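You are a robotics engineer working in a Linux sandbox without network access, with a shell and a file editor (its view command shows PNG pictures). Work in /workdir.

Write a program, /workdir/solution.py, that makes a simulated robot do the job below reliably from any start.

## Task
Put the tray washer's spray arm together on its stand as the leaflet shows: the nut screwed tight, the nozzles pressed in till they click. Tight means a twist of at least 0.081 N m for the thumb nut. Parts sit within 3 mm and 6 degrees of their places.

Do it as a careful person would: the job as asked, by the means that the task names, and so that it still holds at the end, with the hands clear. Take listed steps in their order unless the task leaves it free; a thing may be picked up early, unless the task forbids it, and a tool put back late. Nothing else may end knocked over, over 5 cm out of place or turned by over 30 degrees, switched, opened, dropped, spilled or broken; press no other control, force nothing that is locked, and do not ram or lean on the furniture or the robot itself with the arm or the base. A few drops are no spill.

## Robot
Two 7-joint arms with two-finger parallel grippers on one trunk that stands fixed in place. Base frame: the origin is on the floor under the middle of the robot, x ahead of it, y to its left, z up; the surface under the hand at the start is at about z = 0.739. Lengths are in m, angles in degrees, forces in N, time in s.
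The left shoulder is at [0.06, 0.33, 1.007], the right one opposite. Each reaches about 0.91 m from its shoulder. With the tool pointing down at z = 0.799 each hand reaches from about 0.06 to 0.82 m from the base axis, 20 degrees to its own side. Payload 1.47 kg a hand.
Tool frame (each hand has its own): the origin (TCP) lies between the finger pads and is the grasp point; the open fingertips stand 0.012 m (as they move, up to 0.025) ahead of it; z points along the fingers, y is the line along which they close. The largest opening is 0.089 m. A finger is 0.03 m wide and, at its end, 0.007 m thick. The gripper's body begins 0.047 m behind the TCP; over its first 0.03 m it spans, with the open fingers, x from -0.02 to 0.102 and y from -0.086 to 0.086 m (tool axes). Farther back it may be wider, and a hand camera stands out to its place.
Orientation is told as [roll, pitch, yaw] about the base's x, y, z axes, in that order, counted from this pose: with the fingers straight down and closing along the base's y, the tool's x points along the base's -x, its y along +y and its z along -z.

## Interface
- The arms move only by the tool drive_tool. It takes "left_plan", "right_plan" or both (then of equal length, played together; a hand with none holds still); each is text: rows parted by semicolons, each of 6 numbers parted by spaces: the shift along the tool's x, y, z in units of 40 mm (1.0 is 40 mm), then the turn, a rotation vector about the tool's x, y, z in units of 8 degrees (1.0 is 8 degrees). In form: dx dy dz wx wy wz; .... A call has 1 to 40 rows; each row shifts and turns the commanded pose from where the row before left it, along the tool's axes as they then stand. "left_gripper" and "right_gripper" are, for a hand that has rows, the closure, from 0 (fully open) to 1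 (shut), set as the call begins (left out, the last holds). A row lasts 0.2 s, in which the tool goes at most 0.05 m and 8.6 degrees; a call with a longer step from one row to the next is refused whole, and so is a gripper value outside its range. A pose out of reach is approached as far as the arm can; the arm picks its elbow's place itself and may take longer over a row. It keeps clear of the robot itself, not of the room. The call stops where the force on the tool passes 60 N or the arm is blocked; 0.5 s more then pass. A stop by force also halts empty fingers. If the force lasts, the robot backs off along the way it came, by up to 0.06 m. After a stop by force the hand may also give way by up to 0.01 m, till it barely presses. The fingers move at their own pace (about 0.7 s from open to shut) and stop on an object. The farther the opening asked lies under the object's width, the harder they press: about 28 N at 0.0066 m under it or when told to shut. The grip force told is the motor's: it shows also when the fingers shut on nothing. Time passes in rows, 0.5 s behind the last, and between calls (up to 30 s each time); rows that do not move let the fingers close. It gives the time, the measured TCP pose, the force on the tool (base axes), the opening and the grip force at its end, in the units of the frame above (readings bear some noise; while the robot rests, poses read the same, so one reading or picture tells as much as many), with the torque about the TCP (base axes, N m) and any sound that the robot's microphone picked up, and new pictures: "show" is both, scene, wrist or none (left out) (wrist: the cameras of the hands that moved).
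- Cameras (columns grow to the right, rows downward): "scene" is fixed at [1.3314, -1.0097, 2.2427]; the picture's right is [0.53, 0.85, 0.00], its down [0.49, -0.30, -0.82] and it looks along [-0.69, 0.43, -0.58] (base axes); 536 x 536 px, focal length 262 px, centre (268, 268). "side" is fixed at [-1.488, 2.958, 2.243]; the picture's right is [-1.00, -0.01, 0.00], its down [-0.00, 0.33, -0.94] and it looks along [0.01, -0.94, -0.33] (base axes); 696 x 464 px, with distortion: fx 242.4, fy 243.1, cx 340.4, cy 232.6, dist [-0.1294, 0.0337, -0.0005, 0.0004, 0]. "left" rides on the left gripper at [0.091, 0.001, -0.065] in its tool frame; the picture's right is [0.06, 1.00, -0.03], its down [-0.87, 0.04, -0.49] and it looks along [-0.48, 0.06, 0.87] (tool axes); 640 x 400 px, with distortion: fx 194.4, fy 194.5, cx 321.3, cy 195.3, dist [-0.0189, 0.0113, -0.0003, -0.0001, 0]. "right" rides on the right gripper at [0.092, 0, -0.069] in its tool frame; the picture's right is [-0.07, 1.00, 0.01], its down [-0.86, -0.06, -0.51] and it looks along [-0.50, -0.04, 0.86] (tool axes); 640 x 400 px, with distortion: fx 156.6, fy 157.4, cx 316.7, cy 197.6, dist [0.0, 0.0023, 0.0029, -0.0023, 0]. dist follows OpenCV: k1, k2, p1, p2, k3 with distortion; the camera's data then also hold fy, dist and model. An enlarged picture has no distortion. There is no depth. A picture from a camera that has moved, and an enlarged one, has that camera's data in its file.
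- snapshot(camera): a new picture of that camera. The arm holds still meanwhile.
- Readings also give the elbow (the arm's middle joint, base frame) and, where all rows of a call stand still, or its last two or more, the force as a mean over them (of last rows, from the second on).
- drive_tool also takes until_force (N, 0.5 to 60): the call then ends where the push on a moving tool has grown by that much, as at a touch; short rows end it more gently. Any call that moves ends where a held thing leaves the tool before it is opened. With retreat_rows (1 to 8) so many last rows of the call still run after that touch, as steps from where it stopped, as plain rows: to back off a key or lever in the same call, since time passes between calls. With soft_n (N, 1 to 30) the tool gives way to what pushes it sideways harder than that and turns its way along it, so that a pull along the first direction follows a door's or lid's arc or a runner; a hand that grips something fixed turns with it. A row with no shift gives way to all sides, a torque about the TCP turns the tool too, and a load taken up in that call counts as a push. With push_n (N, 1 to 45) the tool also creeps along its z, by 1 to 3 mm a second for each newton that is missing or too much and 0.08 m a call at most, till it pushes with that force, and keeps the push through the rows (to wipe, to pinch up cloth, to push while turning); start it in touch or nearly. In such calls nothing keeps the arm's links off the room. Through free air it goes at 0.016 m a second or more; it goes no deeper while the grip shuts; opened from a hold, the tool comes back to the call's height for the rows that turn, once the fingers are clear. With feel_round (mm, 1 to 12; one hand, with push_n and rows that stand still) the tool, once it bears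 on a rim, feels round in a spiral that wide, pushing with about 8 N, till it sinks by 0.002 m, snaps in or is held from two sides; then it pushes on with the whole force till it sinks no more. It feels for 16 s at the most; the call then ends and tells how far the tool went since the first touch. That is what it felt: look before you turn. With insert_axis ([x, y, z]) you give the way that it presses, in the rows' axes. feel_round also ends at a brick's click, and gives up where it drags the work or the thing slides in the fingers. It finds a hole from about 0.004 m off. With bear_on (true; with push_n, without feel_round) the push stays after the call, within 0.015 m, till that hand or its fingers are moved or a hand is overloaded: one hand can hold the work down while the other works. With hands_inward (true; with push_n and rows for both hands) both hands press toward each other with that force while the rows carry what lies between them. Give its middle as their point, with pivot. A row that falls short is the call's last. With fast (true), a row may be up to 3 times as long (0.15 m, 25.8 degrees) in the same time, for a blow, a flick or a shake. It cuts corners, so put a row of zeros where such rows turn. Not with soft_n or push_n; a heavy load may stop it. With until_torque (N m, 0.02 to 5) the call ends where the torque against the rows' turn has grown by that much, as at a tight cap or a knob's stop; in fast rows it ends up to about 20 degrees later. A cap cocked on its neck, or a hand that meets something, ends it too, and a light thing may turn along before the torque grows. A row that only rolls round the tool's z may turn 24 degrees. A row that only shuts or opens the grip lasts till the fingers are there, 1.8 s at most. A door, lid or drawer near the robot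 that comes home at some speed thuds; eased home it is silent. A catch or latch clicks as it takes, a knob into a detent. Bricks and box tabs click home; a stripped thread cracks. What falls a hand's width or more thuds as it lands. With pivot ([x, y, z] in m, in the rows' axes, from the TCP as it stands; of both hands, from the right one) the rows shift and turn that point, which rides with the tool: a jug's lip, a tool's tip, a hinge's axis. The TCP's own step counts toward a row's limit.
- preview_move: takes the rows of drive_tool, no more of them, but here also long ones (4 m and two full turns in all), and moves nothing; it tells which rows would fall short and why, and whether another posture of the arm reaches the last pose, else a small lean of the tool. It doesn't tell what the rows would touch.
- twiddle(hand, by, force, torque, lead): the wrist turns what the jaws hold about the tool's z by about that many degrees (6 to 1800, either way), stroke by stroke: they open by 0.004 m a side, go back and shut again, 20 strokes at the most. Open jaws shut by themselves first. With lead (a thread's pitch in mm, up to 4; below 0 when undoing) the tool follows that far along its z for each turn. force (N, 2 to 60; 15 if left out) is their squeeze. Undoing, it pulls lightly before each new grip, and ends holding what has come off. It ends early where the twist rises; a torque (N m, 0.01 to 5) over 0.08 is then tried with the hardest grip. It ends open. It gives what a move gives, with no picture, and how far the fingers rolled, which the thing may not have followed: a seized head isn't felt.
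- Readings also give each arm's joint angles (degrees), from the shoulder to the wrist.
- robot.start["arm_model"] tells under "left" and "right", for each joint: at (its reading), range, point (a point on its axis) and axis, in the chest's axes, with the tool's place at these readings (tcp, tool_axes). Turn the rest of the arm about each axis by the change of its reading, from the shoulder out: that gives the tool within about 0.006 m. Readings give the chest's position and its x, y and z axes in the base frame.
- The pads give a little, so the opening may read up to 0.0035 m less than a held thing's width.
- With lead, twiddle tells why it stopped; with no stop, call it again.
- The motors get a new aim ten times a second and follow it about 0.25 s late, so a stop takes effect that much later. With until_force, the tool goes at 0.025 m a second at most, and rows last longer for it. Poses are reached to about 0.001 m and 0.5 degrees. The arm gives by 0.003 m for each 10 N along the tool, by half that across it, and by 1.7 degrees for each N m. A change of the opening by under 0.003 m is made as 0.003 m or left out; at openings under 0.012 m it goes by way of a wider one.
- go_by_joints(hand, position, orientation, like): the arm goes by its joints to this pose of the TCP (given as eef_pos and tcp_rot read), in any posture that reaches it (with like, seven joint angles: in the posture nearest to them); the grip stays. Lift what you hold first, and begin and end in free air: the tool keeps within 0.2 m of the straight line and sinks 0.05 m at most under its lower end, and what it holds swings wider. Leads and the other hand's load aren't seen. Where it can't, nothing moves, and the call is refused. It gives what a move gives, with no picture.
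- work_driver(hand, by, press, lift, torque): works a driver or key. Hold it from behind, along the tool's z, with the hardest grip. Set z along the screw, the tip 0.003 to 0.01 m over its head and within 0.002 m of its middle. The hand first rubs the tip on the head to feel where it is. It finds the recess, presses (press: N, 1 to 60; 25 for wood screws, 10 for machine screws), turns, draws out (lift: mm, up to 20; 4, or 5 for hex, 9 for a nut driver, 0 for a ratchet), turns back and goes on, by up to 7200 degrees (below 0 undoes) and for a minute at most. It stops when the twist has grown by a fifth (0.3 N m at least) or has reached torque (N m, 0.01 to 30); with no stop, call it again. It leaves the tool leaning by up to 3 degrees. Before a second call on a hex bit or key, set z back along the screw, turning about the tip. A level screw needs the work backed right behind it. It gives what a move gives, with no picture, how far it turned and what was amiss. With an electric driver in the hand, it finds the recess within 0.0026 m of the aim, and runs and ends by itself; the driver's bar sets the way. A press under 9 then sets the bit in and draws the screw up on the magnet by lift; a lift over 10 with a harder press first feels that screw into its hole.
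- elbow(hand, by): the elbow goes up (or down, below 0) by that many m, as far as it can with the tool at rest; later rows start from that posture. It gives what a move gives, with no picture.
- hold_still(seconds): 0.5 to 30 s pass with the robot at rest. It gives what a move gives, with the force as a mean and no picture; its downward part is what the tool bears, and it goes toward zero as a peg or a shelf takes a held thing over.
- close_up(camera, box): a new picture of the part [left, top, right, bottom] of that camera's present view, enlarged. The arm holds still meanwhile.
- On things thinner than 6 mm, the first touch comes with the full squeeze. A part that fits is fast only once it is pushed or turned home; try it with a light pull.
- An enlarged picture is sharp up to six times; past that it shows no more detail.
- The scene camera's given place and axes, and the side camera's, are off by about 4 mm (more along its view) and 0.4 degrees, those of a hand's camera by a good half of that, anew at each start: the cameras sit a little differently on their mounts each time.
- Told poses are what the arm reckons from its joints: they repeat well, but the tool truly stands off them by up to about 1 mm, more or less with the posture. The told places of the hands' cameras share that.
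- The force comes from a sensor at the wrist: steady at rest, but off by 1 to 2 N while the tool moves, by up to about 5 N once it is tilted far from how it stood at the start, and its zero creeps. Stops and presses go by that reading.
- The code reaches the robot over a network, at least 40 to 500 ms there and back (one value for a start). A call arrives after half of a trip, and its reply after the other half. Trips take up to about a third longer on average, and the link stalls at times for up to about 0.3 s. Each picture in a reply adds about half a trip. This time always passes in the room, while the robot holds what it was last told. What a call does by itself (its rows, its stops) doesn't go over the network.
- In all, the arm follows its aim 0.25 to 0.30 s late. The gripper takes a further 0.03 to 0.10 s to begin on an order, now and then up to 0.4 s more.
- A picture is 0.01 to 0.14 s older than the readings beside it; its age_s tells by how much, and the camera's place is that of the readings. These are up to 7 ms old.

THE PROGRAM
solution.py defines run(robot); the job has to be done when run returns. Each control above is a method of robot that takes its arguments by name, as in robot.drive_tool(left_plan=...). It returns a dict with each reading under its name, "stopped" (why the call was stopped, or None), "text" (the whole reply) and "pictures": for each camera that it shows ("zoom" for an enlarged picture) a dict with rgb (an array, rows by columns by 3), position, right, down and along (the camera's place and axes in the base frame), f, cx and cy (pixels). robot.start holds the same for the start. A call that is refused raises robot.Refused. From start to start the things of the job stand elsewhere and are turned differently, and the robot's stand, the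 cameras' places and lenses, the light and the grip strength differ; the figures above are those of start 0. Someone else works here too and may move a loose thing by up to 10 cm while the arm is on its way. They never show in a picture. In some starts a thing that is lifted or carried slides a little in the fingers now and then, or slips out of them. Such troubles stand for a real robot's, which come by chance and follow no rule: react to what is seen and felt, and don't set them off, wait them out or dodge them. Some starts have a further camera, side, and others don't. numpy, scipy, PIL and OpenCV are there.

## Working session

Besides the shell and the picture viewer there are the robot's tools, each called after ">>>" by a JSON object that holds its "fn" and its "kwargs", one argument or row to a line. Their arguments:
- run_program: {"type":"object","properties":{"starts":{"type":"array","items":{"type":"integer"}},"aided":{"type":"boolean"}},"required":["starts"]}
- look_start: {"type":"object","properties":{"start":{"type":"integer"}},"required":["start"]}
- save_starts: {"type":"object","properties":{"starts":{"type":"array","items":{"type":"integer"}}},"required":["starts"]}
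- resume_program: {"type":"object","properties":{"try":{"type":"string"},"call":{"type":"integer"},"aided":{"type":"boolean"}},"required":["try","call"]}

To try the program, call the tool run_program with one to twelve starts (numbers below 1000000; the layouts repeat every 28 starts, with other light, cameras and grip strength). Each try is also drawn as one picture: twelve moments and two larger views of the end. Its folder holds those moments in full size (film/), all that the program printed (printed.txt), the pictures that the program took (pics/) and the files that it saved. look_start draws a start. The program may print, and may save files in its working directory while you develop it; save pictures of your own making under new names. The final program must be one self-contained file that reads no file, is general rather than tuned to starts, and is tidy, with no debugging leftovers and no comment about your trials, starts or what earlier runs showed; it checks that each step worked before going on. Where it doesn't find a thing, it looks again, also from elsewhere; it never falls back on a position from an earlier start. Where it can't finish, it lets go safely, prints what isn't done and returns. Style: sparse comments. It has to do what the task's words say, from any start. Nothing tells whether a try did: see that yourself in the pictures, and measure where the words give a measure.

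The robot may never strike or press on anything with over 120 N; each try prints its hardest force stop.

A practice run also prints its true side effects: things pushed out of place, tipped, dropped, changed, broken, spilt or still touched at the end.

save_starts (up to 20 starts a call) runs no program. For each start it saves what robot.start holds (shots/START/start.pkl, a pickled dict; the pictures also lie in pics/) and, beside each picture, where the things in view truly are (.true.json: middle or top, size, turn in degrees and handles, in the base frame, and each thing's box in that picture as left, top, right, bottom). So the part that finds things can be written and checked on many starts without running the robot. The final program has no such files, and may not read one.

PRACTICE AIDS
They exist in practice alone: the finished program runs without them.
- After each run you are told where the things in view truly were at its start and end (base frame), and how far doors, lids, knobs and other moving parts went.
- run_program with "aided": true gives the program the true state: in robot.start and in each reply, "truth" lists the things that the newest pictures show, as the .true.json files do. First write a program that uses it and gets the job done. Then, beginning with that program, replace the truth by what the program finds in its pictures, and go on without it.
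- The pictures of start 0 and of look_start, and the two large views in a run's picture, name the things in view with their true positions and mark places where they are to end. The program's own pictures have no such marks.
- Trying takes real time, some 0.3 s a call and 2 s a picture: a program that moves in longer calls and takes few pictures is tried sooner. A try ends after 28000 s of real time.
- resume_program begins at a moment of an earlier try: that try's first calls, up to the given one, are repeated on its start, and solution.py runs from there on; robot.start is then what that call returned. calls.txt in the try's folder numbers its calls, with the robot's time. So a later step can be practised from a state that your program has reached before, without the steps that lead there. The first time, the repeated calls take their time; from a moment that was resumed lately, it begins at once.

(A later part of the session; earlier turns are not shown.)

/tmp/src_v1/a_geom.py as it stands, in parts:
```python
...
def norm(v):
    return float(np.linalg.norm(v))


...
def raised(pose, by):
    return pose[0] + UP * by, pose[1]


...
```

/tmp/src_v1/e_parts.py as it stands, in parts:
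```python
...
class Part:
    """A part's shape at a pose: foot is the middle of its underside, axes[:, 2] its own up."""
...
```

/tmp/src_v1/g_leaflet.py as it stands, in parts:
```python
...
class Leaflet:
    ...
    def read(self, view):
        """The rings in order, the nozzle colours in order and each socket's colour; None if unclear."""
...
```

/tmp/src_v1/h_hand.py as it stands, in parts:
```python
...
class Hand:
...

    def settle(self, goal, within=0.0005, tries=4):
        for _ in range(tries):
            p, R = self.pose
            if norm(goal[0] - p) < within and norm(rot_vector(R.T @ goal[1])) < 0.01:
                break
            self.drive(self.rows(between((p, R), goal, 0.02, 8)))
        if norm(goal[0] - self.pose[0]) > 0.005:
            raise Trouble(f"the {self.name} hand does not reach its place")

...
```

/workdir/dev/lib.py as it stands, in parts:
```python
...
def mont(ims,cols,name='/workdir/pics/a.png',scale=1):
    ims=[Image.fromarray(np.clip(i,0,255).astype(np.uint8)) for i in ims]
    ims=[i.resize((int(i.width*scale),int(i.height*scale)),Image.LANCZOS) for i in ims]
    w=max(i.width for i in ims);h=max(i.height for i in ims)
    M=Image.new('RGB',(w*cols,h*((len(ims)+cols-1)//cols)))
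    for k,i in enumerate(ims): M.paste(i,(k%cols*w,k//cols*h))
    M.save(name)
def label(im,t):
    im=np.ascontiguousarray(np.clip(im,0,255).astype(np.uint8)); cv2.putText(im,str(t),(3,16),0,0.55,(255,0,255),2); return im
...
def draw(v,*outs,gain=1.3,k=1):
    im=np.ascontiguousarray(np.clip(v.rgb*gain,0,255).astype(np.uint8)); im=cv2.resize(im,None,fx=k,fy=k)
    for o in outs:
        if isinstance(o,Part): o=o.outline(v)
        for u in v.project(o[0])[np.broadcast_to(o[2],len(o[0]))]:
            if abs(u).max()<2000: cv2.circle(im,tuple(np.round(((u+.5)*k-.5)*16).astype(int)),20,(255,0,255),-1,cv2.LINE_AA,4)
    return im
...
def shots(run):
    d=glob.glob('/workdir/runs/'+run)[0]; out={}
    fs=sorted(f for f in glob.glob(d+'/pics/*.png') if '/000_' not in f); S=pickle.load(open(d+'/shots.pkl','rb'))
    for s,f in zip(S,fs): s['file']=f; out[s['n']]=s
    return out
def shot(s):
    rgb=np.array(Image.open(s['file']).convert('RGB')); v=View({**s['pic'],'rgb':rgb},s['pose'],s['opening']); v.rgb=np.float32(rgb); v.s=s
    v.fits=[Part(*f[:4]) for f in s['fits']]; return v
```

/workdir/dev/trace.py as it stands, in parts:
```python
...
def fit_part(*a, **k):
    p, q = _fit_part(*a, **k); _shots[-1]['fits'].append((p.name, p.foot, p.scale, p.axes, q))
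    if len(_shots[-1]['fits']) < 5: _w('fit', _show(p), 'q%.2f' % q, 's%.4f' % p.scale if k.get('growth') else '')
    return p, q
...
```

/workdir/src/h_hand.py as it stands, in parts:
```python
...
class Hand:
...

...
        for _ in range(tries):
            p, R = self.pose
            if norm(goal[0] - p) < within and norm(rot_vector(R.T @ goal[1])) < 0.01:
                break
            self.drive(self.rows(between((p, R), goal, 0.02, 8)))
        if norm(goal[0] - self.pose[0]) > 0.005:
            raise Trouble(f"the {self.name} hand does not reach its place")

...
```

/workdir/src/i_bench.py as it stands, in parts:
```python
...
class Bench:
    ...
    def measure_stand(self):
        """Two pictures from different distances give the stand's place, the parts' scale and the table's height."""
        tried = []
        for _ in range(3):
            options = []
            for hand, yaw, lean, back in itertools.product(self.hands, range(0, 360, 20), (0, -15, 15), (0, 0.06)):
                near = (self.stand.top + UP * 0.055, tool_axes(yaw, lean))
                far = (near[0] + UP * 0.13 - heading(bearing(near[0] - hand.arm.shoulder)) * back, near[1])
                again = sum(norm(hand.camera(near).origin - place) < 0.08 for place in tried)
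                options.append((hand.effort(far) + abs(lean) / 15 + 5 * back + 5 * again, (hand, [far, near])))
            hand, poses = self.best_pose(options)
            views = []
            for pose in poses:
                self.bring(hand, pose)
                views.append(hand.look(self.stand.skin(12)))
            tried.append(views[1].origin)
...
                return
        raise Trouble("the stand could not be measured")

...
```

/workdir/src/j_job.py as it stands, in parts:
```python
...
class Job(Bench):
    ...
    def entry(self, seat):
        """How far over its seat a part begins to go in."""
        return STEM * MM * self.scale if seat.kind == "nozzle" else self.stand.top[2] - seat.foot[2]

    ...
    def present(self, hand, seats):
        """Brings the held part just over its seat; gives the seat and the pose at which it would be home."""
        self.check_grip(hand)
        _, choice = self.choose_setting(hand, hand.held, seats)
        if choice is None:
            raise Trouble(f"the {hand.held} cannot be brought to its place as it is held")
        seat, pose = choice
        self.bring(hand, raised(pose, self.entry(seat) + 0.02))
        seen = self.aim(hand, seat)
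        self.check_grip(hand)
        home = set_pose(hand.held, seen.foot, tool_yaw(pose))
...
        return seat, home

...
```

```bash
cd /workdir && grep -n "usual" src/d_fit.py && python3 - <<'E'
s=open('src/i_bench.py').read()
s=s.replace('''            stand, _ = fit_part(views[1:], self.stand, np.eye(3) * 0.012)
            stand, _ = fit_part(views, stand, np.eye(3) * 0.004, growth=0.025)
            stand, quality = fit_part(views[1:], stand, np.eye(3) * 0.002)
            if quality > 0.33:
                self.stand, self.table, self.scale = stand, stand.foot[2], stand.scale
                return
''','''            stands, qualities = zip(*[fit_part([view], self.stand, np.eye(3) * 0.012) for view in views])
            far, near = (fit_part([view], stand, np.eye(3) * 0.003)[0].foot - view.origin
                         for view, stand in zip(views, stands))
            growth = norm(views[0].origin - views[1].origin) / norm(far - near)
            if min(qualities) > 0.33 and abs(growth - 1) < 0.04:
                self.stand = Part("stand", views[1].origin + near * growth, self.stand.scale * growth)
                self.table, self.scale = self.stand.foot[2], self.stand.scale
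                return
''')
open('src/i_bench.py','w').write(s)
s=open('src/h_hand.py').read()
s=s.replace("def settle(self, goal, within=0.0005, tries=4):","def settle(self, goal, within=0.0007, tries=4):")
open('src/h_hand.py','w').write(s)
s=open('src/j_job.py').read()
s=s.replace("hand.settle(raised(home, self.entry(seat) + 0.003), 0.0004)","hand.settle(raised(home, self.entry(seat) + 0.003))")
open('src/j_job.py','w').write(s)
E
./build.sh dev/trace.py
```

```text
17:    usual = np.exp(view.sample(view.tone, line).mean(1, keepdims=True)) + 5
18:    slope, askew = (np.linalg.norm((view.sample(view.image, line + d) - view.sample(view.image, line - d)) / usual, axis=2)
1549 solution.py
```

>>> {"fn": "run_program", "kwargs": {
  "starts": [1,39],
  "aided": true
}}

```text
start 1: the program ran to its end; ended at 66 s after 48 calls; force stops 0; side effects: wj keeper is still touched; picture: runs/018_start1/film.png
truly, at the start (base frame, m): spindle stand middle [0.679, 0.051, 0.789], turned -88.0 degrees; black bearing ring middle [0.766, -0.118, 0.744], turned -79.0 degrees; yellow bearing ring middle [0.688, 0.319, 0.744], turned -59.0 degrees; spray arm middle [0.469, 0.272, 0.749], turned -106.0 degrees; red nozzle middle [0.52, -0.231, 0.76], turned 129.0 degrees; blue nozzle middle [0.583, -0.314, 0.76], turned -155.0 degrees; blue nozzle middle [0.551, -0.272, 0.76], turned -169.0 degrees; blue nozzle middle [0.565, -0.198, 0.76], turned -172.0 degrees; blue nozzle middle [0.596, -0.239, 0.76], turned -105.0 degrees; red nozzle middle [0.627, -0.28, 0.76], turned 37.0 degrees; thumb nut middle [0.664, 0.199, 0.747], turned -65.0 degrees; nozzle holder middle [0.574, -0.256, 0.748], turned -53.0 degrees
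truly, at the end (base frame, m): spindle stand middle [0.679, 0.051, 0.789], turned -88.0 degrees; black bearing ring middle [0.765, -0.119, 0.889], turned -79.0 degrees; yellow bearing ring middle [0.688, 0.319, 0.744], turned -59.0 degrees; spray arm middle [0.469, 0.272, 0.749], turned -106.0 degrees; red nozzle middle [0.52, -0.231, 0.76], turned 129.0 degrees; blue nozzle middle [0.583, -0.314, 0.76], turned -155.0 degrees; blue nozzle middle [0.551, -0.272, 0.76], turned -169.0 degrees; blue nozzle middle [0.565, -0.198, 0.76], turned -172.0 degrees; blue nozzle middle [0.596, -0.239, 0.76], turned -105.0 degrees; red nozzle middle [0.627, -0.28, 0.76], turned 37.0 degrees; thumb nut middle [0.664, 0.199, 0.747], turned -65.0 degrees; leaflet middle [0.919, 0.043, 0.878], turned -89.0 degrees; nozzle holder middle [0.574, -0.256, 0.748], turned -53.0 degrees; descaling basin middle [0.891, -0.396, 0.779], turned -85.0 degrees
EXC <run_path>.Trouble: go_by_joints was refused: it found no way there; nothing moved

start 39: the program ran to its end; ended at 357 s after 170 calls; force stops 0; side effects: wj nozzle2 is still touched; picture: runs/018_start39/film.png
truly, at the start (base frame, m): spindle stand middle [0.618, -0.047, 0.795], turned 91.0 degrees; yellow bearing ring middle [0.596, -0.472, 0.753], turned 104.0 degrees; black bearing ring middle [0.644, -0.233, 0.753], turned 50.0 degrees; spray arm middle [0.739, -0.311, 0.757], turned 92.0 degrees; red nozzle middle [0.679, 0.149, 0.767], turned -85.0 degrees; blue nozzle middle [0.728, 0.134, 0.767], turned -9.0 degrees; blue nozzle middle [0.706, 0.241, 0.767], turned 74.0 degrees; blue nozzle middle [0.692, 0.195, 0.767], turned -115.0 degrees; blue nozzle middle [0.742, 0.18, 0.767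], turned -179.0 degrees; red nozzle middle [0.755, 0.226, 0.767], turned 74.0 degrees; thumb nut middle [0.556, 0.126, 0.755], turned 50.0 degrees; leaflet middle [0.408, -0.038, 0.873], turned 89.0 degrees; descaling basin middle [0.42, 0.371, 0.789], turned 68.0 degrees; nozzle holder middle [0.717, 0.187, 0.756], turned 74.0 degrees
truly, at the end (base frame, m): spindle stand middle [0.619, -0.046, 0.795], turned 90.0 degrees; yellow bearing ring middle [0.619, -0.046, 0.795], turned 94.0 degrees; black bearing ring middle [0.619, -0.046, 0.824], turned 90.0 degrees; spray arm middle [0.619, -0.046, 0.809], turned -95.0 degrees; red nozzle middle [0.679, 0.149, 0.767], turned -85.0 degrees; blue nozzle middle [0.728, 0.134, 0.767], turned -9.0 degrees; blue nozzle middle [0.616, -0.095, 0.828], turned 173.0 degrees; blue nozzle middle [0.612, -0.138, 0.815], turned -122.0 degrees; blue nozzle middle [0.742, 0.18, 0.767], turned -179.0 degrees; red nozzle middle [0.755, 0.226, 0.767], turned 74.0 degrees; thumb nut middle [0.619, -0.046, 0.836], turned 4.0 degrees; leaflet middle [0.408, -0.038, 0.873], turned 89.0 degrees; nozzle holder middle [0.717, 0.187, 0.756], turned 74.0 degrees; citric acid box middle [0.345, -0.588, 0.772], turned 56.0 degrees
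EXC <run_path>.Trouble: no click
```

```bash
cd /workdir && grep -B3 REFUSED runs/018_start1/log.txt | cut -c1-300; sed -n '/measure_stand/,$p' runs/018_start39/log.txt | cut -c1-210 | grep -v close_up
```

```text
   fit <black [765.6 -118 798.7] y-15.1 t0.6 err[0.6 1 -0.3] tt1> q0.58 
   fit <black [765.4 -118 798.8] y-15.1 t0.8 err[0.4 1 -0.2] tt1> q0.57 
  #47 t65 go_by r  p[765.2 -118.6 913.2] r[-0 -12 -15] F[-0.2 0.1 0] w33.1 
  REFUSED go_by_joints was refused: it found no way there; nothing moved {'position': [0.68, 0.052, 0.913], 'orientation': [0.0, -12.1, 75.0], 'like': [29.031, 53.002, 0.0, 49.348, 9.265, 69.424, 131.393]} [18.4, 54.6, 0.7, 46.8, -8.0, 69.2, -143.9]
 > measure_stand 
  #29 t35 go_by l  p[519.7 550.3 1119.5] r[0 -0 -155] F[-0.1 0 0.2] w88.9 
  #30 t38 go_by r  p[618.1 -47.1 1029.8] r[0 0 -80] F[0.2 0 0.4] w88.9 
  #32 t40 go_by r  p[618.9 -46.2 900.3] r[0 0 -80] F[0.3 -0.3 0.3] w88.9 
  fit <stand [618.6 -47.8 794.9] y0.0 t0.0 err[0.6 -0.8 -0.1] tt0> q0.52 
  fit <stand [617.9 -47.4 794.7] y0.0 t0.0 err[-0.1 -0.4 -0.3] tt0> q0.59 
  fit <stand [618.6 -47.8 794.8] y0.0 t0.0 err[0.6 -0.8 -0.2] tt0> q0.53 
  fit <stand [617.9 -47.4 794.7] y0.0 t0.0 err[-0.1 -0.4 -0.3] tt0> q0.61 
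 > take_stock (10) . .
> read_leaflet 
 #34 t44 go_by r  p[500.7 -44.3 1077.4] r[0 -20 179] F[-0.1 -0.5 -0.2] w88.9 
= read_leaflet ((yellow, black), (blue, red), (red, blue, blue, blue, blue, red)) 
> thread yellow
 > fetch yellow ((0, <yellow [617.9 -47.5 793.9] y0.0 t0.0>))
  #36 t46 drive r gripper=0.493 p[501 -43.6 1078.3] r[0 -20 179] F[0.1 -0.3 0.1] w45.2 
  #37 t48 go_by r  p[596.1 -469.3 830.1] r[0 0 -165] F[0 -0.1 0.1] w45.2 
  > confirm right <yellow [596 -470 753.1] y0.0 t0.0 err[0 2 0.1] tt0>
   > sight right <yellow [596 -470 753.1] y0.0 t0.0 err[0 2 0.1] tt0>
    fit <yellow [595.8 -472.7 753.1] y0.0 t0.0 err[-0.2 -0.7 0.1] tt0> q0.64 
   = sight <yellow [595.8 -472.7 753.1] y0.0 t0.0 err[-0.2 -0.7 0.1] tt0> 
  = confirm <yellow [595.8 -472.7 753.1] y0.0 t0.0 err[-0.2 -0.7 0.1] tt0> 
  > take right <yellow [595.8 -472.7 753.1] y0.0 t0.0 err[-0.2 -0.7 0.1] tt0> ([595.8 -472.7 774.6] y-165 l0)
   #39 t50 drive r  p[595.8 -473.7 804.5] r[0 0 -165] F[-0.2 0 0.3] w44.8 
   #40 t51 drive r  p[596 -472.5 804.4] r[0 0 -165] F[0.2 -0.1 0.2] w44.8 
   #41 t54 drive r until_force=6 p[595.7 -472 774.9] r[0 0 -165] F[0.1 0 0] w44.8 
   #42 t55 drive r gripper=1 p[595.5 -472 774.7] r[0 0 -165] F[0.1 -0.2 0.1] w31.2 
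   #43 t57 drive r  p[595.1 -471.9 829.3] r[0 0 -165] F[0.1 -0.1 -0.1] w31.2 
 = fetch right 
 > present right ((0, <yellow [617.9 -47.5 793.9] y0.0 t0.0>))
  > check_grip right
   fit <yellow [596 -472 808.9] y15.2 t0.0 err[0 0 0.9] tt0> q0.57 
   fit <yellow [596.3 -471.9 809.3] y15.2 t0.6 err[0.3 0.1 1.3] tt0> q0.58 
  #45 t58 go_by r  p[595.3 -472 880] r[0 0 -165] F[0.2 -0.4 -0.2] w31.2 
  #46 t61 go_by r  p[617.2 -48.2 886.6] r[0 0 180] F[0.1 0.1 -0.1] w31.2 
  > aim right <yellow [617.9 -47.5 793.9] y0.0 t0.0>
   fit <stand [617.7 -47.6 794.9] y0.0 t0.0 err[-0.3 -0.6 -0.1] tt0> q0.56 
  = aim <yellow [617.7 -47.6 794.2] y0.0 t0.0> 
  > check_grip right
   fit <yellow [618.2 -48.6 866] y-0.0 t0.2 err[0.2 -0.6 1] tt0> q0.56 
   fit <yellow [618.5 -48.5 866.3] y0.0 t0.7 err[0.5 -0.5 1.3] tt0> q0.58 
  #49 t63 drive r  p[616.9 -46.7 870.9] r[-0 0 180] F[-0.1 0 0] w31.2 
  #50 t64 drive r  p[617.2 -46.8 869.6] r[0 0 180] F[0.2 -0.2 0] w31.2 
  #51 t65 drive r  p[615.9 -47.5 871.2] r[-0 0 180] F[-0.1 -0.1 0] w31.2 
  #52 t66 drive r  p[617 -47.3 870.2] r[0 0 180] F[0.3 0.2 0.2] w31.2 
 = present (<yellow [617.9 -47.5 793.9] y0.0 t0.0>, ([616.7 -47.3 814.8] y180 l0)) 
 > lower right ([616.7 -47.3 814.8] y180 l0) 0.003
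  #53 t70 drive r until_force=7 p[617.7 -46.5 816.2] r[0 0 -180] F[-0.1 -0.3 0.9] w31.2 stopped in row 20: the force on the tool changed by as much as was asked; the commanded pose now lies on the row's line, a
 = lower True 
 > let_go right 0.0825
  #54 t71 drive r gripper=0.492 p[616.7 -47.7 816.1] r[0 0 -180] F[0.1 0.1 0.1] w45.2 
  #55 t73 drive r  p[616.6 -47.1 899.1] r[0 0 -180] F[0.4 0 0] w45.2 
> thread bar
 > bar_seats 
 = bar_seats (9) 
 > fetch bar (9)
  > plan_rake <bar [743 -311 757.5] y93.0 t0.0 err[4 0 0.5] tt0> (9) 0.353
  #56 t74 drive r gripper=0.46 p[616.6 -47.1 899] r[0 0 -180] F[0 0.2 -0.1] w48.3 
  #57 t77 go_by r  p[743.1 -311.1 880.3] r[0 0 -87] F[0.1 0.1 0.1] w48.3 
  #58 t78 go_by r  p[743 -310.9 830.8] r[0 0 -87] F[-0.1 -0.3 -0.2] w48.3 
  > confirm right <bar [743 -311 757.5] y93.0 t0.0 err[4 0 0.5] tt0>
   > sight right <bar [743 -311 757.5] y93.0 t0.0 err[4 0 0.5] tt0>
    fit <bar [739.1 -311.2 757.5] y92.4 t0.0 err[0.1 -0.2 0.5] tt0> q0.72 
   = sight <bar [739.1 -311.2 757.5] y92.4 t0.0 err[0.1 -0.2 0.5] tt0> 
  = confirm <bar [739.1 -311.2 757.5] y92.4 t0.0 err[0.1 -0.2 0.5] tt0> 
  > take right <bar [739.1 -311.2 757.5] y92.4 t0.0 err[0.1 -0.2 0.5] tt0> ([739.1 -311.2 775.5] y-88 l0)
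   #60 t80 drive r  p[739 -311.7 805.1] r[-0 0 -88] F[0.1 0 0.1] w48.3 
   #61 t82 drive r until_force=6 p[739.3 -310.4 775.4] r[-0 0 -88] F[0 0 0.4] w48.3 
   #62 t83 drive r gripper=1 p[739.3 -310.4 775.6] r[0 0 -88] F[-0.1 0 0.4] w33.1 
   #63 t85 drive r  p[738.7 -309.7 830.4] r[-0 0 -88] F[-0.2 0 -2.2] w33.1 
 = fetch right 
 > present right (9)
  > check_grip right
   fit <bar [738.9 -311.1 811.9] y92.4 t0.1 err[-0.1 -0.1 -0.1] tt0> q0.69 
   fit <bar [738.9 -311.2 811.8] y92.4 t0.5 err[-0.1 -0.2 -0.2] tt0> q0.71 
  #65 t87 go_by r  p[739.1 -309.3 920.5] r[-0 0 -88] F[0.1 0.3 -1.7] w33.1 
  #66 t92 go_by r  p[618.1 -48.8 920.2] r[0 0 70] F[0 -0.1 -2.1] w33.1 
  #67 t93 go_by r  p[617.9 -48.4 889.8] r[0 0 70] F[0.1 -0.1 -2.3] w33.1 
  > aim right <bar [617.9 -47.5 808.5] y70.0 t0.0>
   fit <stand [616.7 -47 794.8] y0.0 t0.0 err[-1.3 0 -0.2] tt0> q0.74 
  = aim <bar [616.7 -47 808.6] y70.0 t0.0> 
  > check_grip right
   fit <bar [618.1 -47.8 866.3] y-109.8 t0.2 err[-0.9 0.2 -0.7] tt0> q0.62 
   fit <bar [618.1 -47.7 866.2] y-109.8 t0.3 err[-0.9 0.3 -0.8] tt0> q0.65 
  #70 t94 drive r  p[616.5 -47.8 876.6] r[0 -0 70] F[-0.1 -0.1 -2.6] w33.1 
  #71 t95 drive r  p[616.2 -47.9 877.8] r[0 0 70] F[0.2 0.1 -2.1] w33.1 
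 = present (<bar [617.9 -47.5 808.5] y70.0 t0.0>, ([616.5 -47.6 832.2] y70 l0)) 
 > lower right ([616.5 -47.6 832.2] y70 l0) 0.003
  #72 t99 drive r until_force=7 p[617 -47.5 831.6] r[0 0 70] F[-0.7 -0.3 2.8] w33.1 
 = lower True 
 > let_go right 0.0723
  #73 t101 drive r gripper=0.471 p[616.8 -47.7 831.7] r[0 0 70] F[0.2 -0.2 0.2] w46.7 
  #74 t102 drive r  p[615.9 -48 901.2] r[0 0 70] F[0.2 -0.4 0] w46.7 
> thread black
 > fetch black ((0, <black [617.9 -47.5 823.1] y0.0 t0.0>))
  #75 t103 drive r gripper=0.493 p[616 -47.8 901.3] r[0 0 70] F[0.3 -0.2 0.3] w44.1 
  #76 t106 go_by r  p[640.8 -230 849.7] r[0 0 -180] F[0.1 -0.2 0.1] w44.1 
  #77 t107 go_by r  p[641.4 -229.8 830.4] r[0 0 -180] F[-0.2 -0.2 0.4] w44.1 
  > confirm right <black [641 -230 753.1] y0.0 t0.0 err[-3 3 0.1] tt0>
   > sight right <black [641 -230 753.1] y0.0 t0.0 err[-3 3 0.1] tt0>
    fit <black [643.2 -233.1 753.1] y0.0 t0.0 err[-0.8 -0.1 0.1] tt0> q0.57 
   = sight <black [643.2 -233.1 753.1] y0.0 t0.0 err[-0.8 -0.1 0.1] tt0> 
  = confirm <black [643.2 -233.1 753.1] y0.0 t0.0 err[-0.8 -0.1 0.1] tt0> 
  > take right <black [643.2 -233.1 753.1] y0.0 t0.0 err[-0.8 -0.1 0.1] tt0> ([643.2 -233.1 774.6] y180 l0)
   #79 t108 drive r  p[643 -233.7 804.5] r[-0 -0 -180] F[0.2 -0.3 0.4] w44.1 
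   #80 t111 drive r until_force=6 p[642.9 -232.4 774] r[-0 -0 -180] F[0.2 -0.3 0.1] w44.1 
   #81 t112 drive r gripper=1 p[643 -232.4 774.2] r[-0 -0 -180] F[0.1 -0.2 0.5] w31.2 
   #82 t114 drive r  p[643.4 -232 829.4] r[-0 -0 -180] F[0.4 -0.2 0] w31.2 
 = fetch right 
 > present right ((0, <black [617.9 -47.5 823.1] y0.0 t0.0>))
  > check_grip right
   fit <black [644.1 -232.5 809] y0.1 t0.0 err[0.1 -0.5 1] tt0> q0.57 
   fit <black [644.2 -232.5 809.1] y0.1 t0.4 err[0.2 -0.5 1.1] tt0> q0.57 
  #84 t116 go_by r  p[643.6 -231.8 919.3] r[0 -0 -180] F[0.2 -0.2 0.1] w31.2 
  #85 t117 go_by r  p[617.1 -46.5 919.6] r[0 -0 -150] F[0.4 -0.2 0.4] w31.2 
  #86 t118 go_by r  p[617.2 -47.2 888.3] r[-0 0 -150] F[-0.2 -0.1 0.1] w31.2 
  > aim right <black [617.9 -47.5 823.1] y0.0 t0.0>
   fit <stand [617.7 -47.9 794.3] y0.0 t0.0 err[-0.3 -0.9 -0.7] tt0> q0.67 
  = aim <black [617.7 -47.9 822.7] y0.0 t0.0> 
  > check_grip right
   fit <black [617.2 -47.5 866] y29.9 t0.3 err[0.2 -0.5 1] tt0> q0.53 
   fit <black [617.3 -47.5 866.1] y29.9 t0.5 err[0.3 -0.5 1.1] tt0> q0.52 
  #89 t119 drive r  p[618.1 -47.2 870.9] r[0 -1 -150] F[-0.1 -0.4 0.3] w31.2 
 = present (<black [617.9 -47.5 823.1] y0.0 t0.0>, ([617.7 -47.5 845] y-150 l0)) 
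 > lower right ([617.7 -47.5 845] y-150 l0) 0.003
  #90 t122 drive r until_force=7 p[617.9 -47.6 844.5] r[0 -1 -150] F[0.6 0.4 1.4] w31.2 stopped in row 10: the force on the tool changed by as much as was asked; the commanded pose now lies on the row's line, a
 = lower True 
 > let_go right 0.0534
  #91 t123 drive r gripper=0.492 p[617.9 -47.6 844.3] r[0 -1 -150] F[0.2 -0.4 0.5] w45.2 
  #92 t124 drive r  p[616.9 -47.9 897.1] r[0 -1 -150] F[-0.1 0 0.2] w45.2 
> thread green
 > fetch green ((0, <green [617.9 -47.5 835.5] y0.0 t0.0>))
  #93 t125 drive r gripper=0.542 p[617 -48 897.4] r[0 -1 -150] F[0 -0.3 0.1] w40.3 
  #94 t126 go_by r  p[617 -48.2 921.4] r[0 -1 -150] F[0.2 -0.3 -0.5] w39.9 
  #95 t128 go_by r  p[557.9 122.6 921.5] r[-0 0 -150] F[-0.1 -0.5 0.1] w40.3 
  #96 t130 go_by r  p[556.6 124 831.4] r[-0 0 -150] F[0.1 -0.1 -0.2] w40.3 
  > confirm right <green [557 124 755.3] y0.0 t0.0 err[1 -2 0.3] tt0>
   > sight right <green [557 124 755.3] y0.0 t0.0 err[1 -2 0.3] tt0>
    fit <green [556.3 125.1 755.3] y0.0 t0.0 err[0.3 -0.9 0.3] tt0> q0.53 
   = sight <green [556.3 125.1 755.3] y0.0 t0.0 err[0.3 -0.9 0.3] tt0> 
  = confirm <green [556.3 125.1 755.3] y0.0 t0.0 err[0.3 -0.9 0.3] tt0> 
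  > take right <green [556.3 125.1 755.3] y0.0 t0.0 err[0.3 -0.9 0.3] tt0> ([556.3 125.1 776.7] y-150 l0)
   #98 t132 drive r  p[556.8 125.2 806.7] r[-0 0 -150] F[0.1 -0.5 0.1] w40.3 
   #99 t134 drive r until_force=6 p[556.3 124.6 777] r[-0 0 -150] F[0 -0.2 0.2] w40.3 
   #100 t136 drive r gripper=1 p[556.5 124.4 777.5] r[0 0 -150] F[-0.1 -0.2 0.7] w27.4 
   #101 t138 drive r  p[556.1 124.3 833.1] r[0 0 -150] F[-0.1 -0.1 0] w27.4 
 = fetch right 
 > present right ((0, <green [617.9 -47.5 835.5] y0.0 t0.0>))
  > check_grip right
   fit <green [557 124.7 812.2] y30.0 t0.0 err[1 -0.3 1.2] tt0> q0.40 
   fit <green [556.6 124.5 811.9] y30.0 t1.2 err[0.6 -0.5 0.9] tt0> q0.40 
  #103 t139 go_by r  p[556 124.2 882.9] r[0 0 -150] F[-0.2 -0.4 -0.5] w27.4 
  #104 t141 go_by r  p[617.4 -47.2 889.9] r[-0 0 -135] F[-0.1 -0.3 -0.5] w27.0 
  > aim right <green [617.9 -47.5 835.5] y0.0 t0.0>
   fit <stand [618.3 -47.6 794.7] y0.0 t0.0 err[0.3 -0.6 -0.3] tt0> q0.68 
  = aim <green [618.3 -47.6 835.6] y0.0 t0.0> 
  > check_grip right
   fit <green [618.2 -46.4 868.3] y45.0 t0.3 err[0.2 0.6 0.3] tt0> q0.39 
   fit <green [618.5 -46 869.1] y45.0 t0.8 err[0.5 1 1.1] tt0> q0.38 
  #107 t144 drive r  p[618.2 -49.7 872.7] r[0 -0 -135] F[0 -0.3 0.1] w27.0 
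  #108 t144 drive r  p[616.5 -48.2 873.4] r[0 -0 -135] F[0 -0.4 -0.2] w27.0 
  #109 t145 drive r  p[617.9 -48.7 873.8] r[-0 0 -135] F[-0.1 -0.2 -0.1] w27.0 
 = present (<green [617.9 -47.5 835.5] y0.0 t0.0>, ([617.5 -48.4 857.2] y-135 l0)) 
 > lower right ([617.5 -48.4 857.2] y-135 l0) 0.00964
  #110 t147 drive r until_force=7 p[617.6 -47.1 864.5] r[0 0 -135] F[0.2 0.3 1] w27.0 stopped in row 7: the force on the tool changed by as much as was asked; the commanded pose now lies on the row's line, as f
 = lower True 
 > let_go right 0.0431
  #111 t148 drive r gripper=0.539 p[617.7 -48.2 864.4] r[0 0 -135] F[0.1 -0.1 -0.1] w41.0 
  #112 t150 drive r  p[618.3 -48.3 907] r[0 0 -135] F[0.3 -0.1 0.4] w41.0 
> tighten 
 #113 t151 drive l gripper=0.587 p[519.6 549.9 1119.8] r[0 -0 -155] F[0 0.3 0.2] w36.9 
 #114 t153 go_by r  p[519.4 -551.1 1120.7] r[-0 -0 155] F[-0.2 -0.9 0.4] w41.0 
 #115 t155 go_by l  p[618.2 -46.8 907.7] r[0 0 146] F[0.3 0 0.2] w36.9 
 fit <green [620.7 -49.6 845.9] y0.0 t0.0 err[2.7 -2.6 3.9] tt0> q0.51 
 #117 t157 drive l  p[620.5 -50 888.3] r[0 0 146] F[0.5 0.2 0.1] w36.9 
 #118 t158 drive l  p[620.4 -49.5 867.9] r[-0 -0 146] F[-0.2 -0.4 0.5] w36.9 
 #119 t222 twidd l by=1800 lead=1.25 torque=0.13 p[619 -46.8 864.7] r[-0 -0 -26] F[0.2 0.4 0.3] w41.4 fingers rolled: 1070.0 | strokes: 7
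 #120 t289 twidd l by=1800 lead=1.25 torque=0.13 p[618.7 -47.1 861.2] r[1 0 139] F[0 0.4 0.1] w41.0 fingers rolled: 772.0 | strokes: 7 | stopped: the twist at the wrist rose to the torque asked for
 #121 t291 drive l  p[618.7 -47.7 910.7] r[1 0 139] F[0.3 0.2 0.1] w41.0 
> press_in blue -96
 > find_bar 
  fit <bar [618.1 -45.2 808.5] y-17.5 t0.0 err[0.1 1.8 -0.5] tt0> q0.14 
  fit <bar [617.7 -45.3 808.5] y-5.6 t0.0 err[-0.3 1.7 -0.5] tt0> q0.12 
  fit <bar [618.2 -45.5 808.5] y11.0 t0.0 err[0.2 1.5 -0.5] tt0> q0.11 
  fit <bar [617.8 -45.3 808.5] y19.8 t0.0 err[-0.2 1.7 -0.5] tt0> q0.13 
  > turn_notes -0.496
 > fetch blue ((0, <blue [585.2 -135 820.9] y69.5 t0.0>))
  #123 t293 drive l gripper=0.646 p[619 -47.6 910.9] r[1 0 139] F[0.2 0.3 0.3] w31.2 
  #124 t295 go_by l  p[692.2 192.4 868] r[0 0 75] F[0.2 0.5 0.4] w31.2 
  #125 t296 go_by l  p[692 192.6 847.9] r[0 0 75] F[0.2 0.4 0.1] w31.2 
  > confirm left <blue [692 193 767.1] y0.0 t0.0 err[0 -2 0.1] tt0>
   > sight left <blue [692 193 767.1] y0.0 t0.0 err[0 -2 0.1] tt0>
    fit <blue [692.6 194.4 767.1] y0.0 t0.0 err[0.6 -0.6 0.1] tt0> q0.57 
   = sight <blue [692.6 194.4 767.1] y0.0 t0.0 err[0.6 -0.6 0.1] tt0> 
  = confirm <blue [692.6 194.4 767.1] y0.0 t0.0 err[0.6 -0.6 0.1] tt0> 
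  > take left <blue [692.6 194.4 767.1] y0.0 t0.0 err[0.6 -0.6 0.1] tt0> ([692.6 194.4 793] y75 l0)
   #127 t298 drive l  p[692.3 195.4 823.1] r[0 0 75] F[0.2 0.7 0.4] w31.2 
   #128 t298 drive l  p[693.3 194.1 823.3] r[0 0 75] F[0.1 0.5 0.3] w31.2 
   #129 t301 drive l until_force=6 p[692.8 194.5 792.6] r[0 0 75] F[0 0.4 0.6] w31.2 
   #130 t302 drive l gripper=1 p[692.8 193.8 792.9] r[0 -0 75] F[0.3 0.5 0.9] w17.1 
   #131 t304 drive l  p[692.4 194.2 848.1] r[0 -0 75] F[0.1 0.2 0] w17.1 
 = fetch left 
 > present left ((0, <blue [585.2 -135 820.9] y69.5 t0.0>))
  > check_grip left
   fit <blue [692.2 193.2 824.1] y75.1 t0.1 err[0.2 -1.8 2.1] tt0> q0.52 
   fit <blue [692.1 193.1 824.2] y75.1 t0.2 err[0.1 -1.9 2.2] tt0> q0.51 
  #133 t306 go_by l  p[477 -65.3 1044.5] r[0 8 108] F[0 0.1 0.4] w17.1 
  #134 t308 go_by l  p[586.1 -134.6 874.6] r[-0 -0 54] F[0 0.6 -0.5] w17.1 
  > aim left <blue [585.2 -135 820.9] y69.5 t0.0>
   fit <bar [618.2 -46.6 808.5] y69.5 t0.0 err[0.2 0.4 -0.5] tt0> q0.54 
   fit <bar [618.5 -45.9 808.2] y69.6 t0.6 err[0.5 1.1 -0.8] tt0> q0.61 
   > turn_notes 0.0438
  = aim <blue [586 -133.5 819.6] y69.5 t0.0> 
  > check_grip left
   fit <blue [585.5 -135.4 851.1] y54.4 t0.3 err[-0.5 -2.4 2.1] tt0> q0.54 
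   fit <blue [585.5 -135.5 851.1] y54.4 t0.4 err[-0.5 -2.5 2.1] tt0> q0.52 
  #137 t309 drive l  p[586.7 -132.7 858.2] r[0 0 54] F[-0.1 0.1 0.8] w17.1 
  #138 t310 drive l  p[586.1 -132.2 854.2] r[-0 -0 54] F[-0.2 0.2 0.7] w17.1 
  #139 t311 drive l  p[587.2 -132.3 855.3] r[0 -0 54] F[0 0.5 0.8] w17.1 
  #140 t312 drive l  p[585.7 -133.1 856.1] r[-0 0 54] F[0.1 0.4 0.2] w17.1 
 = present (<blue [585.2 -135 820.9] y69.5 t0.0>, ([586.7 -132.6 843.1] y55 l0)) 
 #141 t314 drive l until_force=4.8 p[585.9 -134.1 850.3] r[-0 0 54] F[-0.4 -1.6 1.2] w17.1 stopped in row 7: the force on the tool changed by as much as was asked; the commanded pose now lies on the row's line,
 #142 t318 drive l until_force=23.8 p[590.9 -135.8 841.6] r[-2 0 54] F[-1.2 0.2 22.8] w17.1 heard: snap
 #143 t318 drive l  p[587.3 -135.1 841.3] r[-0 0 54] F[2.8 -5.3 19] w17.1 
 #144 t319 drive l  p[585.1 -134.3 841.6] r[0 -0 55] F[1.2 -7.3 18.4] w17.1 
 #145 t320 drive l  p[583.6 -133.6 841.4] r[0 0 54] F[-1.3 -8.6 16.5] w17.1 
 #146 t321 drive l  p[584.6 -133.1 841.4] r[0 0 54] F[-4.9 -7.4 16.5] w17.1 
 > let_go left 0.05
  #147 t323 drive l gripper=0.651 p[585.1 -132.8 842.6] r[0 0 54] F[0.1 0.3 0.9] w30.8 
  #148 t324 drive l  p[586.9 -125.4 877.1] r[1 -0 55] F[0.1 -0.1 -0.1] w30.8 
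> press_in blue -48
 > find_bar 
  fit <bar [613.9 -41.9 808.5] y-14.2 t0.0 err[-5.1 3.1 -0.5] tt0> q0.16 
  fit <bar [622.9 -54.1 808.5] y0.2 t0.0 err[3.9 -9.1 -0.5] tt0> q0.19 
  fit <bar [613.8 -41.7 808.5] y6.3 t0.0 err[-5.2 3.3 -0.5] tt0> q0.13 
  fit <bar [614.3 -42 808.5] y25.7 t0.0 err[-4.7 3 -0.5] tt0> q0.15 
  > turn_notes -0.547
 > fetch blue ((0, <blue [601.2 -91.1 820.9] y69.0 t0.0>))
  #150 t326 drive l gripper=0.646 p[587 -125.3 876.9] r[1 -0 55] F[0 0.2 0.3] w30.8 
  #151 t328 go_by l  p[484.5 -37.6 1044.8] r[-0 8 108] F[0.6 0 1.2] w30.8 
  #152 t329 go_by l  p[706.4 241.2 847.5] r[0 -0 150] F[-0.2 0 0.3] w30.8 
  > confirm left <blue [707 241 767.1] y0.0 t0.0 err[1 0 0.1] tt0>
   > sight left <blue [707 241 767.1] y0.0 t0.0 err[1 0 0.1] tt0>
    fit <blue [706.1 240.1 767.1] y0.0 t0.0 err[0.1 -0.9 0.1] tt0> q0.55 
   = sight <blue [706.1 240.1 767.1] y0.0 t0.0 err[0.1 -0.9 0.1] tt0> 
  = confirm <blue [706.1 240.1 767.1] y0.0 t0.0 err[0.1 -0.9 0.1] tt0> 
  > take left <blue [706.1 240.1 767.1] y0.0 t0.0 err[0.1 -0.9 0.1] tt0> ([706.1 240.1 793] y150 l0)
   #154 t330 drive l  p[707.2 239.8 823.7] r[-0 0 150] F[0.1 0.3 0.4] w30.8 
   #155 t331 drive l  p[706.2 239.5 823.3] r[-0 0 150] F[0.2 0.4 0.3] w30.8 
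   #156 t333 drive l until_force=6 p[706.4 240.7 792.4] r[-0 0 150] F[0.1 0.3 0.7] w30.8 
   #157 t334 drive l gripper=1 p[706.3 240.7 792.3] r[-0 0 150] F[0 0.4 0.6] w17.1 
   #158 t336 drive l  p[706.2 240.6 847.7] r[-0 0 150] F[0.1 0.2 0.2] w17.1 
 = fetch left 
 > present left ((0, <blue [601.2 -91.1 820.9] y69.0 t0.0>))
  > check_grip left
   fit <blue [707.4 239.6 824.8] y-29.7 t0.0 err[1.4 -1.4 1.8] tt0> q0.53 
   fit <blue [707.4 239.6 824.8] y-29.7 t0.0 err[1.4 -1.4 1.8] tt0> q0.51 
  #160 t338 go_by l  p[706.4 240.7 937.7] r[0 -0 150] F[-0.6 0.1 0.1] w17.1 
  #161 t341 go_by l  p[600.8 -92.4 937.5] r[0 0 -111] F[0.2 0.8 0.5] w17.1 
  #162 t342 go_by l  p[599.8 -92.8 873.4] r[-0 0 -111] F[0.4 -0.1 -0.5] w17.1 
  > aim left <blue [601.2 -91.1 820.9] y69.0 t0.0>
   fit <bar [619.3 -45.6 808.5] y68.9 t0.0 err[0.3 -0.6 -0.5] tt0> q0.73 
   fit <bar [619 -46.6 806.7] y68.9 t0.7 err[-0 -1.6 -2.3] tt0> q0.80 
   > turn_notes -0.101
  = aim <blue [602.1 -90.2 819.6] y68.9 t0.0> 
  > check_grip left
   fit <blue [601 -90.9 850.8] y68.9 t0.0 err[1 1.1 1.8] tt0> q0.50 
   fit <blue [601 -90.8 850.9] y68.9 t0.4 err[1 1.2 1.9] tt0> q0.49 
  #165 t343 drive l  p[601.4 -91.8 855.5] r[0 0 -111] F[0 0.6 1.1] w17.1 
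  #166 t344 drive l  p[601.4 -92.3 854.9] r[0 0 -111] F[-0.2 0.3 1.4] w17.1 
 = present (<blue [601.2 -91.1 820.9] y69.0 t0.0>, ([600.9 -92.1 842.2] y-111 l0)) 
 #167 t346 drive l until_force=3.6 p[601.4 -92.2 853.7] r[0 0 -111] F[-0.2 0.3 2] w17.1 stopped in row 4: the force on the tool changed by as much as was asked; the commanded pose now lies on the row's line, as
 #168 t349 drive l until_force=23 p[603.6 -92.7 853.6] r[1 -0 -111] F[0 0.3 2.4] w17.1 stopped in row 12: the force on the tool changed by as much as was asked; the commanded pose now lies on the row's line, as
 #169 t353 drive l until_force=32.6 p[609.4 -94.6 853.5] r[2 -0 -111] F[-1 1.2 4.5] w17.1 stopped in row 16: the force on the tool changed by as much as was asked; the commanded pose now lies on the row's line,
 #170 t357 drive l until_force=41.5 p[614.4 -94.9 852.8] r[3 -1 -111] F[-5.8 9.4 36.6] w17.1 
!! press_in Trouble('no click')
Traceback (most recent call last):
  File "solution.py", line 1461, in assemble
    self.press_in(name, socket)
    ~~~~~~~~~~~~~^^^^^^^^^^^^^^
  File "solution.py", line 1500, in g
    try: r = fn(*a, **k)
             ~~^^^^^^^^^
  File "solution.py", line 1439, in press_in
    raise Trouble("no click")
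<run_path>.Trouble: no click

mount ['[0.14 0.57 -2.9 -0.11]', '[0.82 -1.24 2.38 -0.14]']
```

```bash
cd /workdir
cat > solution.py <<'E'
import numpy as np
from scipy.spatial.transform import Rotation
def run(robot):
    S=dict(robot.start); h='left'
    def P(): return np.array(S[h+'_eef_pos'])
    def mv(d,step=.003,**k):
        R=Rotation.from_euler('xyz',S[h+'_tcp_rot'],degrees=True).as_matrix()@np.diag([-1,1,-1.])
        n=int(max(1,np.ceil(np.linalg.norm(d)/step))); r=np.array(d)@R/.04/n
        o=robot.drive_tool(left_plan=';'.join(['%f %f %f 0 0 0'%tuple(r)]*n),**k); S.update(o); return o
    a=np.array([np.cos(np.radians(69)),np.sin(np.radians(69)),0]); t=np.array([-a[1],a[0],0])
    c=np.array([.6009,-.0921,.8575])
    for o in (-1,0,.7,1.4,2,2.7,3.4,4,4.7,5.4,6,7):
        g=c+a*o*1e-3
        mv([0,0,g[2]-P()[2]])
        for _ in range(2): mv(g-P())
        p0=P(); r=mv([0,0,-.014],.002,until_force=4); p=P()
        print(o,'from %.1f %.1f -> %.1f %.1f z %.1f'%((p0-c)@a*1e3,(p0-c)@t*1e3,(p-c)@a*1e3,(p-c)@t*1e3,p[2]*1e3),'F %.1f %.1f %.1f'%(np.dot(S[h+'_contact_force'],a),np.dot(S[h+'_contact_force'],t),S[h+'_contact_force'][2]))
    print([l for l in r['text'].split('\n') if 'stop' in l])
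E
```

```text
(no output)
```

>>> {"fn": "resume_program", "kwargs": {
  "try": "018_start39",
  "call": 166
}}

```text
start 39: the program ran to its end; ended at 399 s after 48 calls; force stops 0; side effects: wj nozzle2 is still touched; picture: runs/019_start39/film.png
truly, at the start (base frame, m): spindle stand middle [0.618, -0.047, 0.795], turned 91.0 degrees; yellow bearing ring middle [0.596, -0.472, 0.753], turned 104.0 degrees; black bearing ring middle [0.644, -0.233, 0.753], turned 50.0 degrees; spray arm middle [0.739, -0.311, 0.757], turned 92.0 degrees; red nozzle middle [0.679, 0.149, 0.767], turned -85.0 degrees; blue nozzle middle [0.728, 0.134, 0.767], turned -9.0 degrees; blue nozzle middle [0.706, 0.241, 0.767], turned 74.0 degrees; blue nozzle middle [0.692, 0.195, 0.767], turned -115.0 degrees; blue nozzle middle [0.742, 0.18, 0.767], turned -179.0 degrees; red nozzle middle [0.755, 0.226, 0.767], turned 74.0 degrees; thumb nut middle [0.556, 0.126, 0.755], turned 50.0 degrees; leaflet middle [0.408, -0.038, 0.873], turned 89.0 degrees; descaling basin middle [0.42, 0.371, 0.789], turned 68.0 degrees; nozzle holder middle [0.717, 0.187, 0.756], turned 74.0 degrees
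truly, at the end (base frame, m): spindle stand middle [0.619, -0.046, 0.795], turned 90.0 degrees; yellow bearing ring middle [0.619, -0.046, 0.795], turned 88.0 degrees; black bearing ring middle [0.619, -0.046, 0.823], turned 75.0 degrees; spray arm middle [0.619, -0.046, 0.809], turned -112.0 degrees; red nozzle middle [0.679, 0.149, 0.767], turned -85.0 degrees; blue nozzle middle [0.728, 0.134, 0.767], turned -9.0 degrees; blue nozzle middle [0.603, -0.086, 0.83], turned 173.0 degrees; blue nozzle middle [0.583, -0.131, 0.818], turned -139.0 degrees; blue nozzle middle [0.742, 0.18, 0.767], turned -179.0 degrees; red nozzle middle [0.755, 0.226, 0.767], turned 74.0 degrees; thumb nut middle [0.619, -0.046, 0.836], turned 4.0 degrees; leaflet middle [0.408, -0.038, 0.873], turned 89.0 degrees; nozzle holder middle [0.717, 0.187, 0.756], turned 74.0 degrees; citric acid box middle [0.345, -0.588, 0.772], turned 56.0 degrees
-1 from -0.3 -0.4 -> -0.5 -0.5 z 853.8 F 0.3 -0.4 1.3
0 from 0.9 0.2 -> 1.2 -0.7 z 852.2 F 0.4 -0.0 1.6
0.7 from 0.4 -0.1 -> 1.4 -0.6 z 852.3 F 0.4 0.0 1.5
1.4 from 1.8 -0.9 -> 1.9 -0.8 z 852.5 F 0.1 -0.1 1.5
2 from 1.9 0.3 -> 1.8 -0.2 z 851.9 F 0.3 -0.2 0.9
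2.7 from 1.6 -0.2 -> 1.6 -0.2 z 852.3 F 0.1 -0.2 1.7
3.4 from 3.6 -0.3 -> 3.2 -0.4 z 852.9 F 0.0 0.2 1.4
4 from 4.4 -1.3 -> 3.3 -0.1 z 853.1 F -1.2 -0.3 2.1
4.7 from 4.5 0.2 -> 4.6 -0.2 z 854.5 F 0.2 -0.5 2.1
5.4 from 5.0 -0.1 -> 5.2 -0.6 z 854.5 F 0.3 0.1 1.6
6 from 6.6 -0.5 -> 6.2 -0.8 z 854.5 F 0.2 -0.2 1.6
7 from 6.1 -0.3 -> 6.1 -0.6 z 854.7 F 0.0 -0.3 1.5
["stopped in row 5 (left hand): the force on the tool changed by as much as was asked; the commanded pose now lies on the row's line, as far along as the tool got"]
```

```bash
cd /workdir && cat > /tmp/v.py <<'E'
exec(open('/workdir/dev/lib.py').read())
S=shots(sys.argv[1]); ims=[]
for n in map(int,sys.argv[2:]):
    v=shot(S[n]); ims.append(label(draw(v,*v.fits[-1:]),n))
mont(ims,2)
E
cp /tmp/v.py dev/v.py; python3 dev/v.py 018_start39 163 164 135 116
```

```text
(no output)
```

View /workdir/pics/a.png

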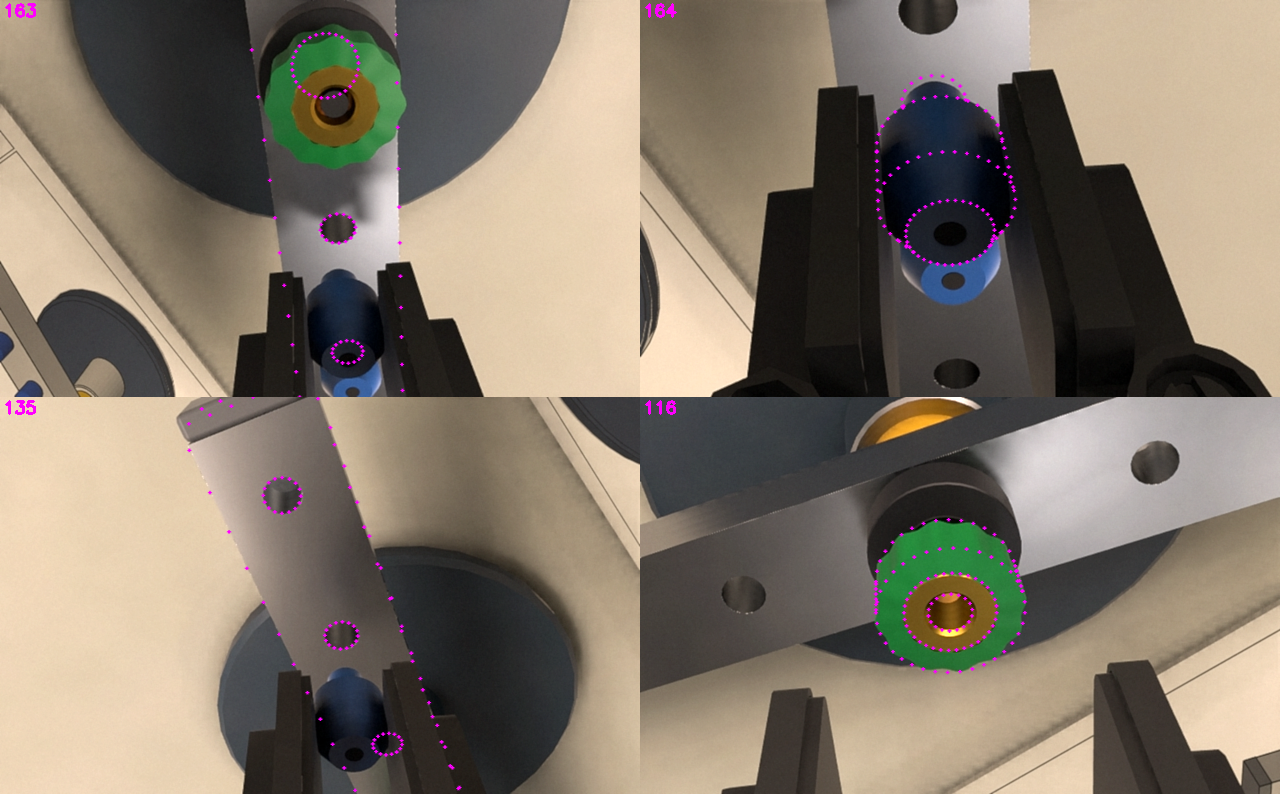

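```bash
cd /workdir && cat > solution.py <<'E'
import numpy as np
def run(robot):
    def go(p,o,like=None):
        try:
            r=robot.go_by_joints(hand='right',position=p,orientation=o,**({'like':like} if like else {})); print('ok',p,o,r['right_joint angles'],r['time_s']); return 1
        except robot.Refused as e: print('REF',p,o,like,str(e)[:40])
    L=[29.031, 53.002, 0.0, 49.348, 9.265, 69.424, 131.393]; L0=[18.4, 54.6, 0.7, 46.8, -8.0, 69.2, -143.9]
    def back(): go([.7652,-.1186,.9132],[0,-12,-15],L0)
    for p,o,l in (([.68,.052,.913],[0,-12.1,75],L),([.68,.052,.96],[0,-12.1,75],L),([.68,.052,.913],[0,-12.1,75],None),([.68,.052,.913],[0,-12.1,-15],L0),([.64,.03,.913],[0,-12.1,75],L)):
        if go(p,o,l): back()
    go([.68,-.03,.93],[0,10,-155],[24,50,0,55,0,69,0])
    go([.68,.052,.913],[0,-12.1,75],L)
E
```

```text
(no output)
```

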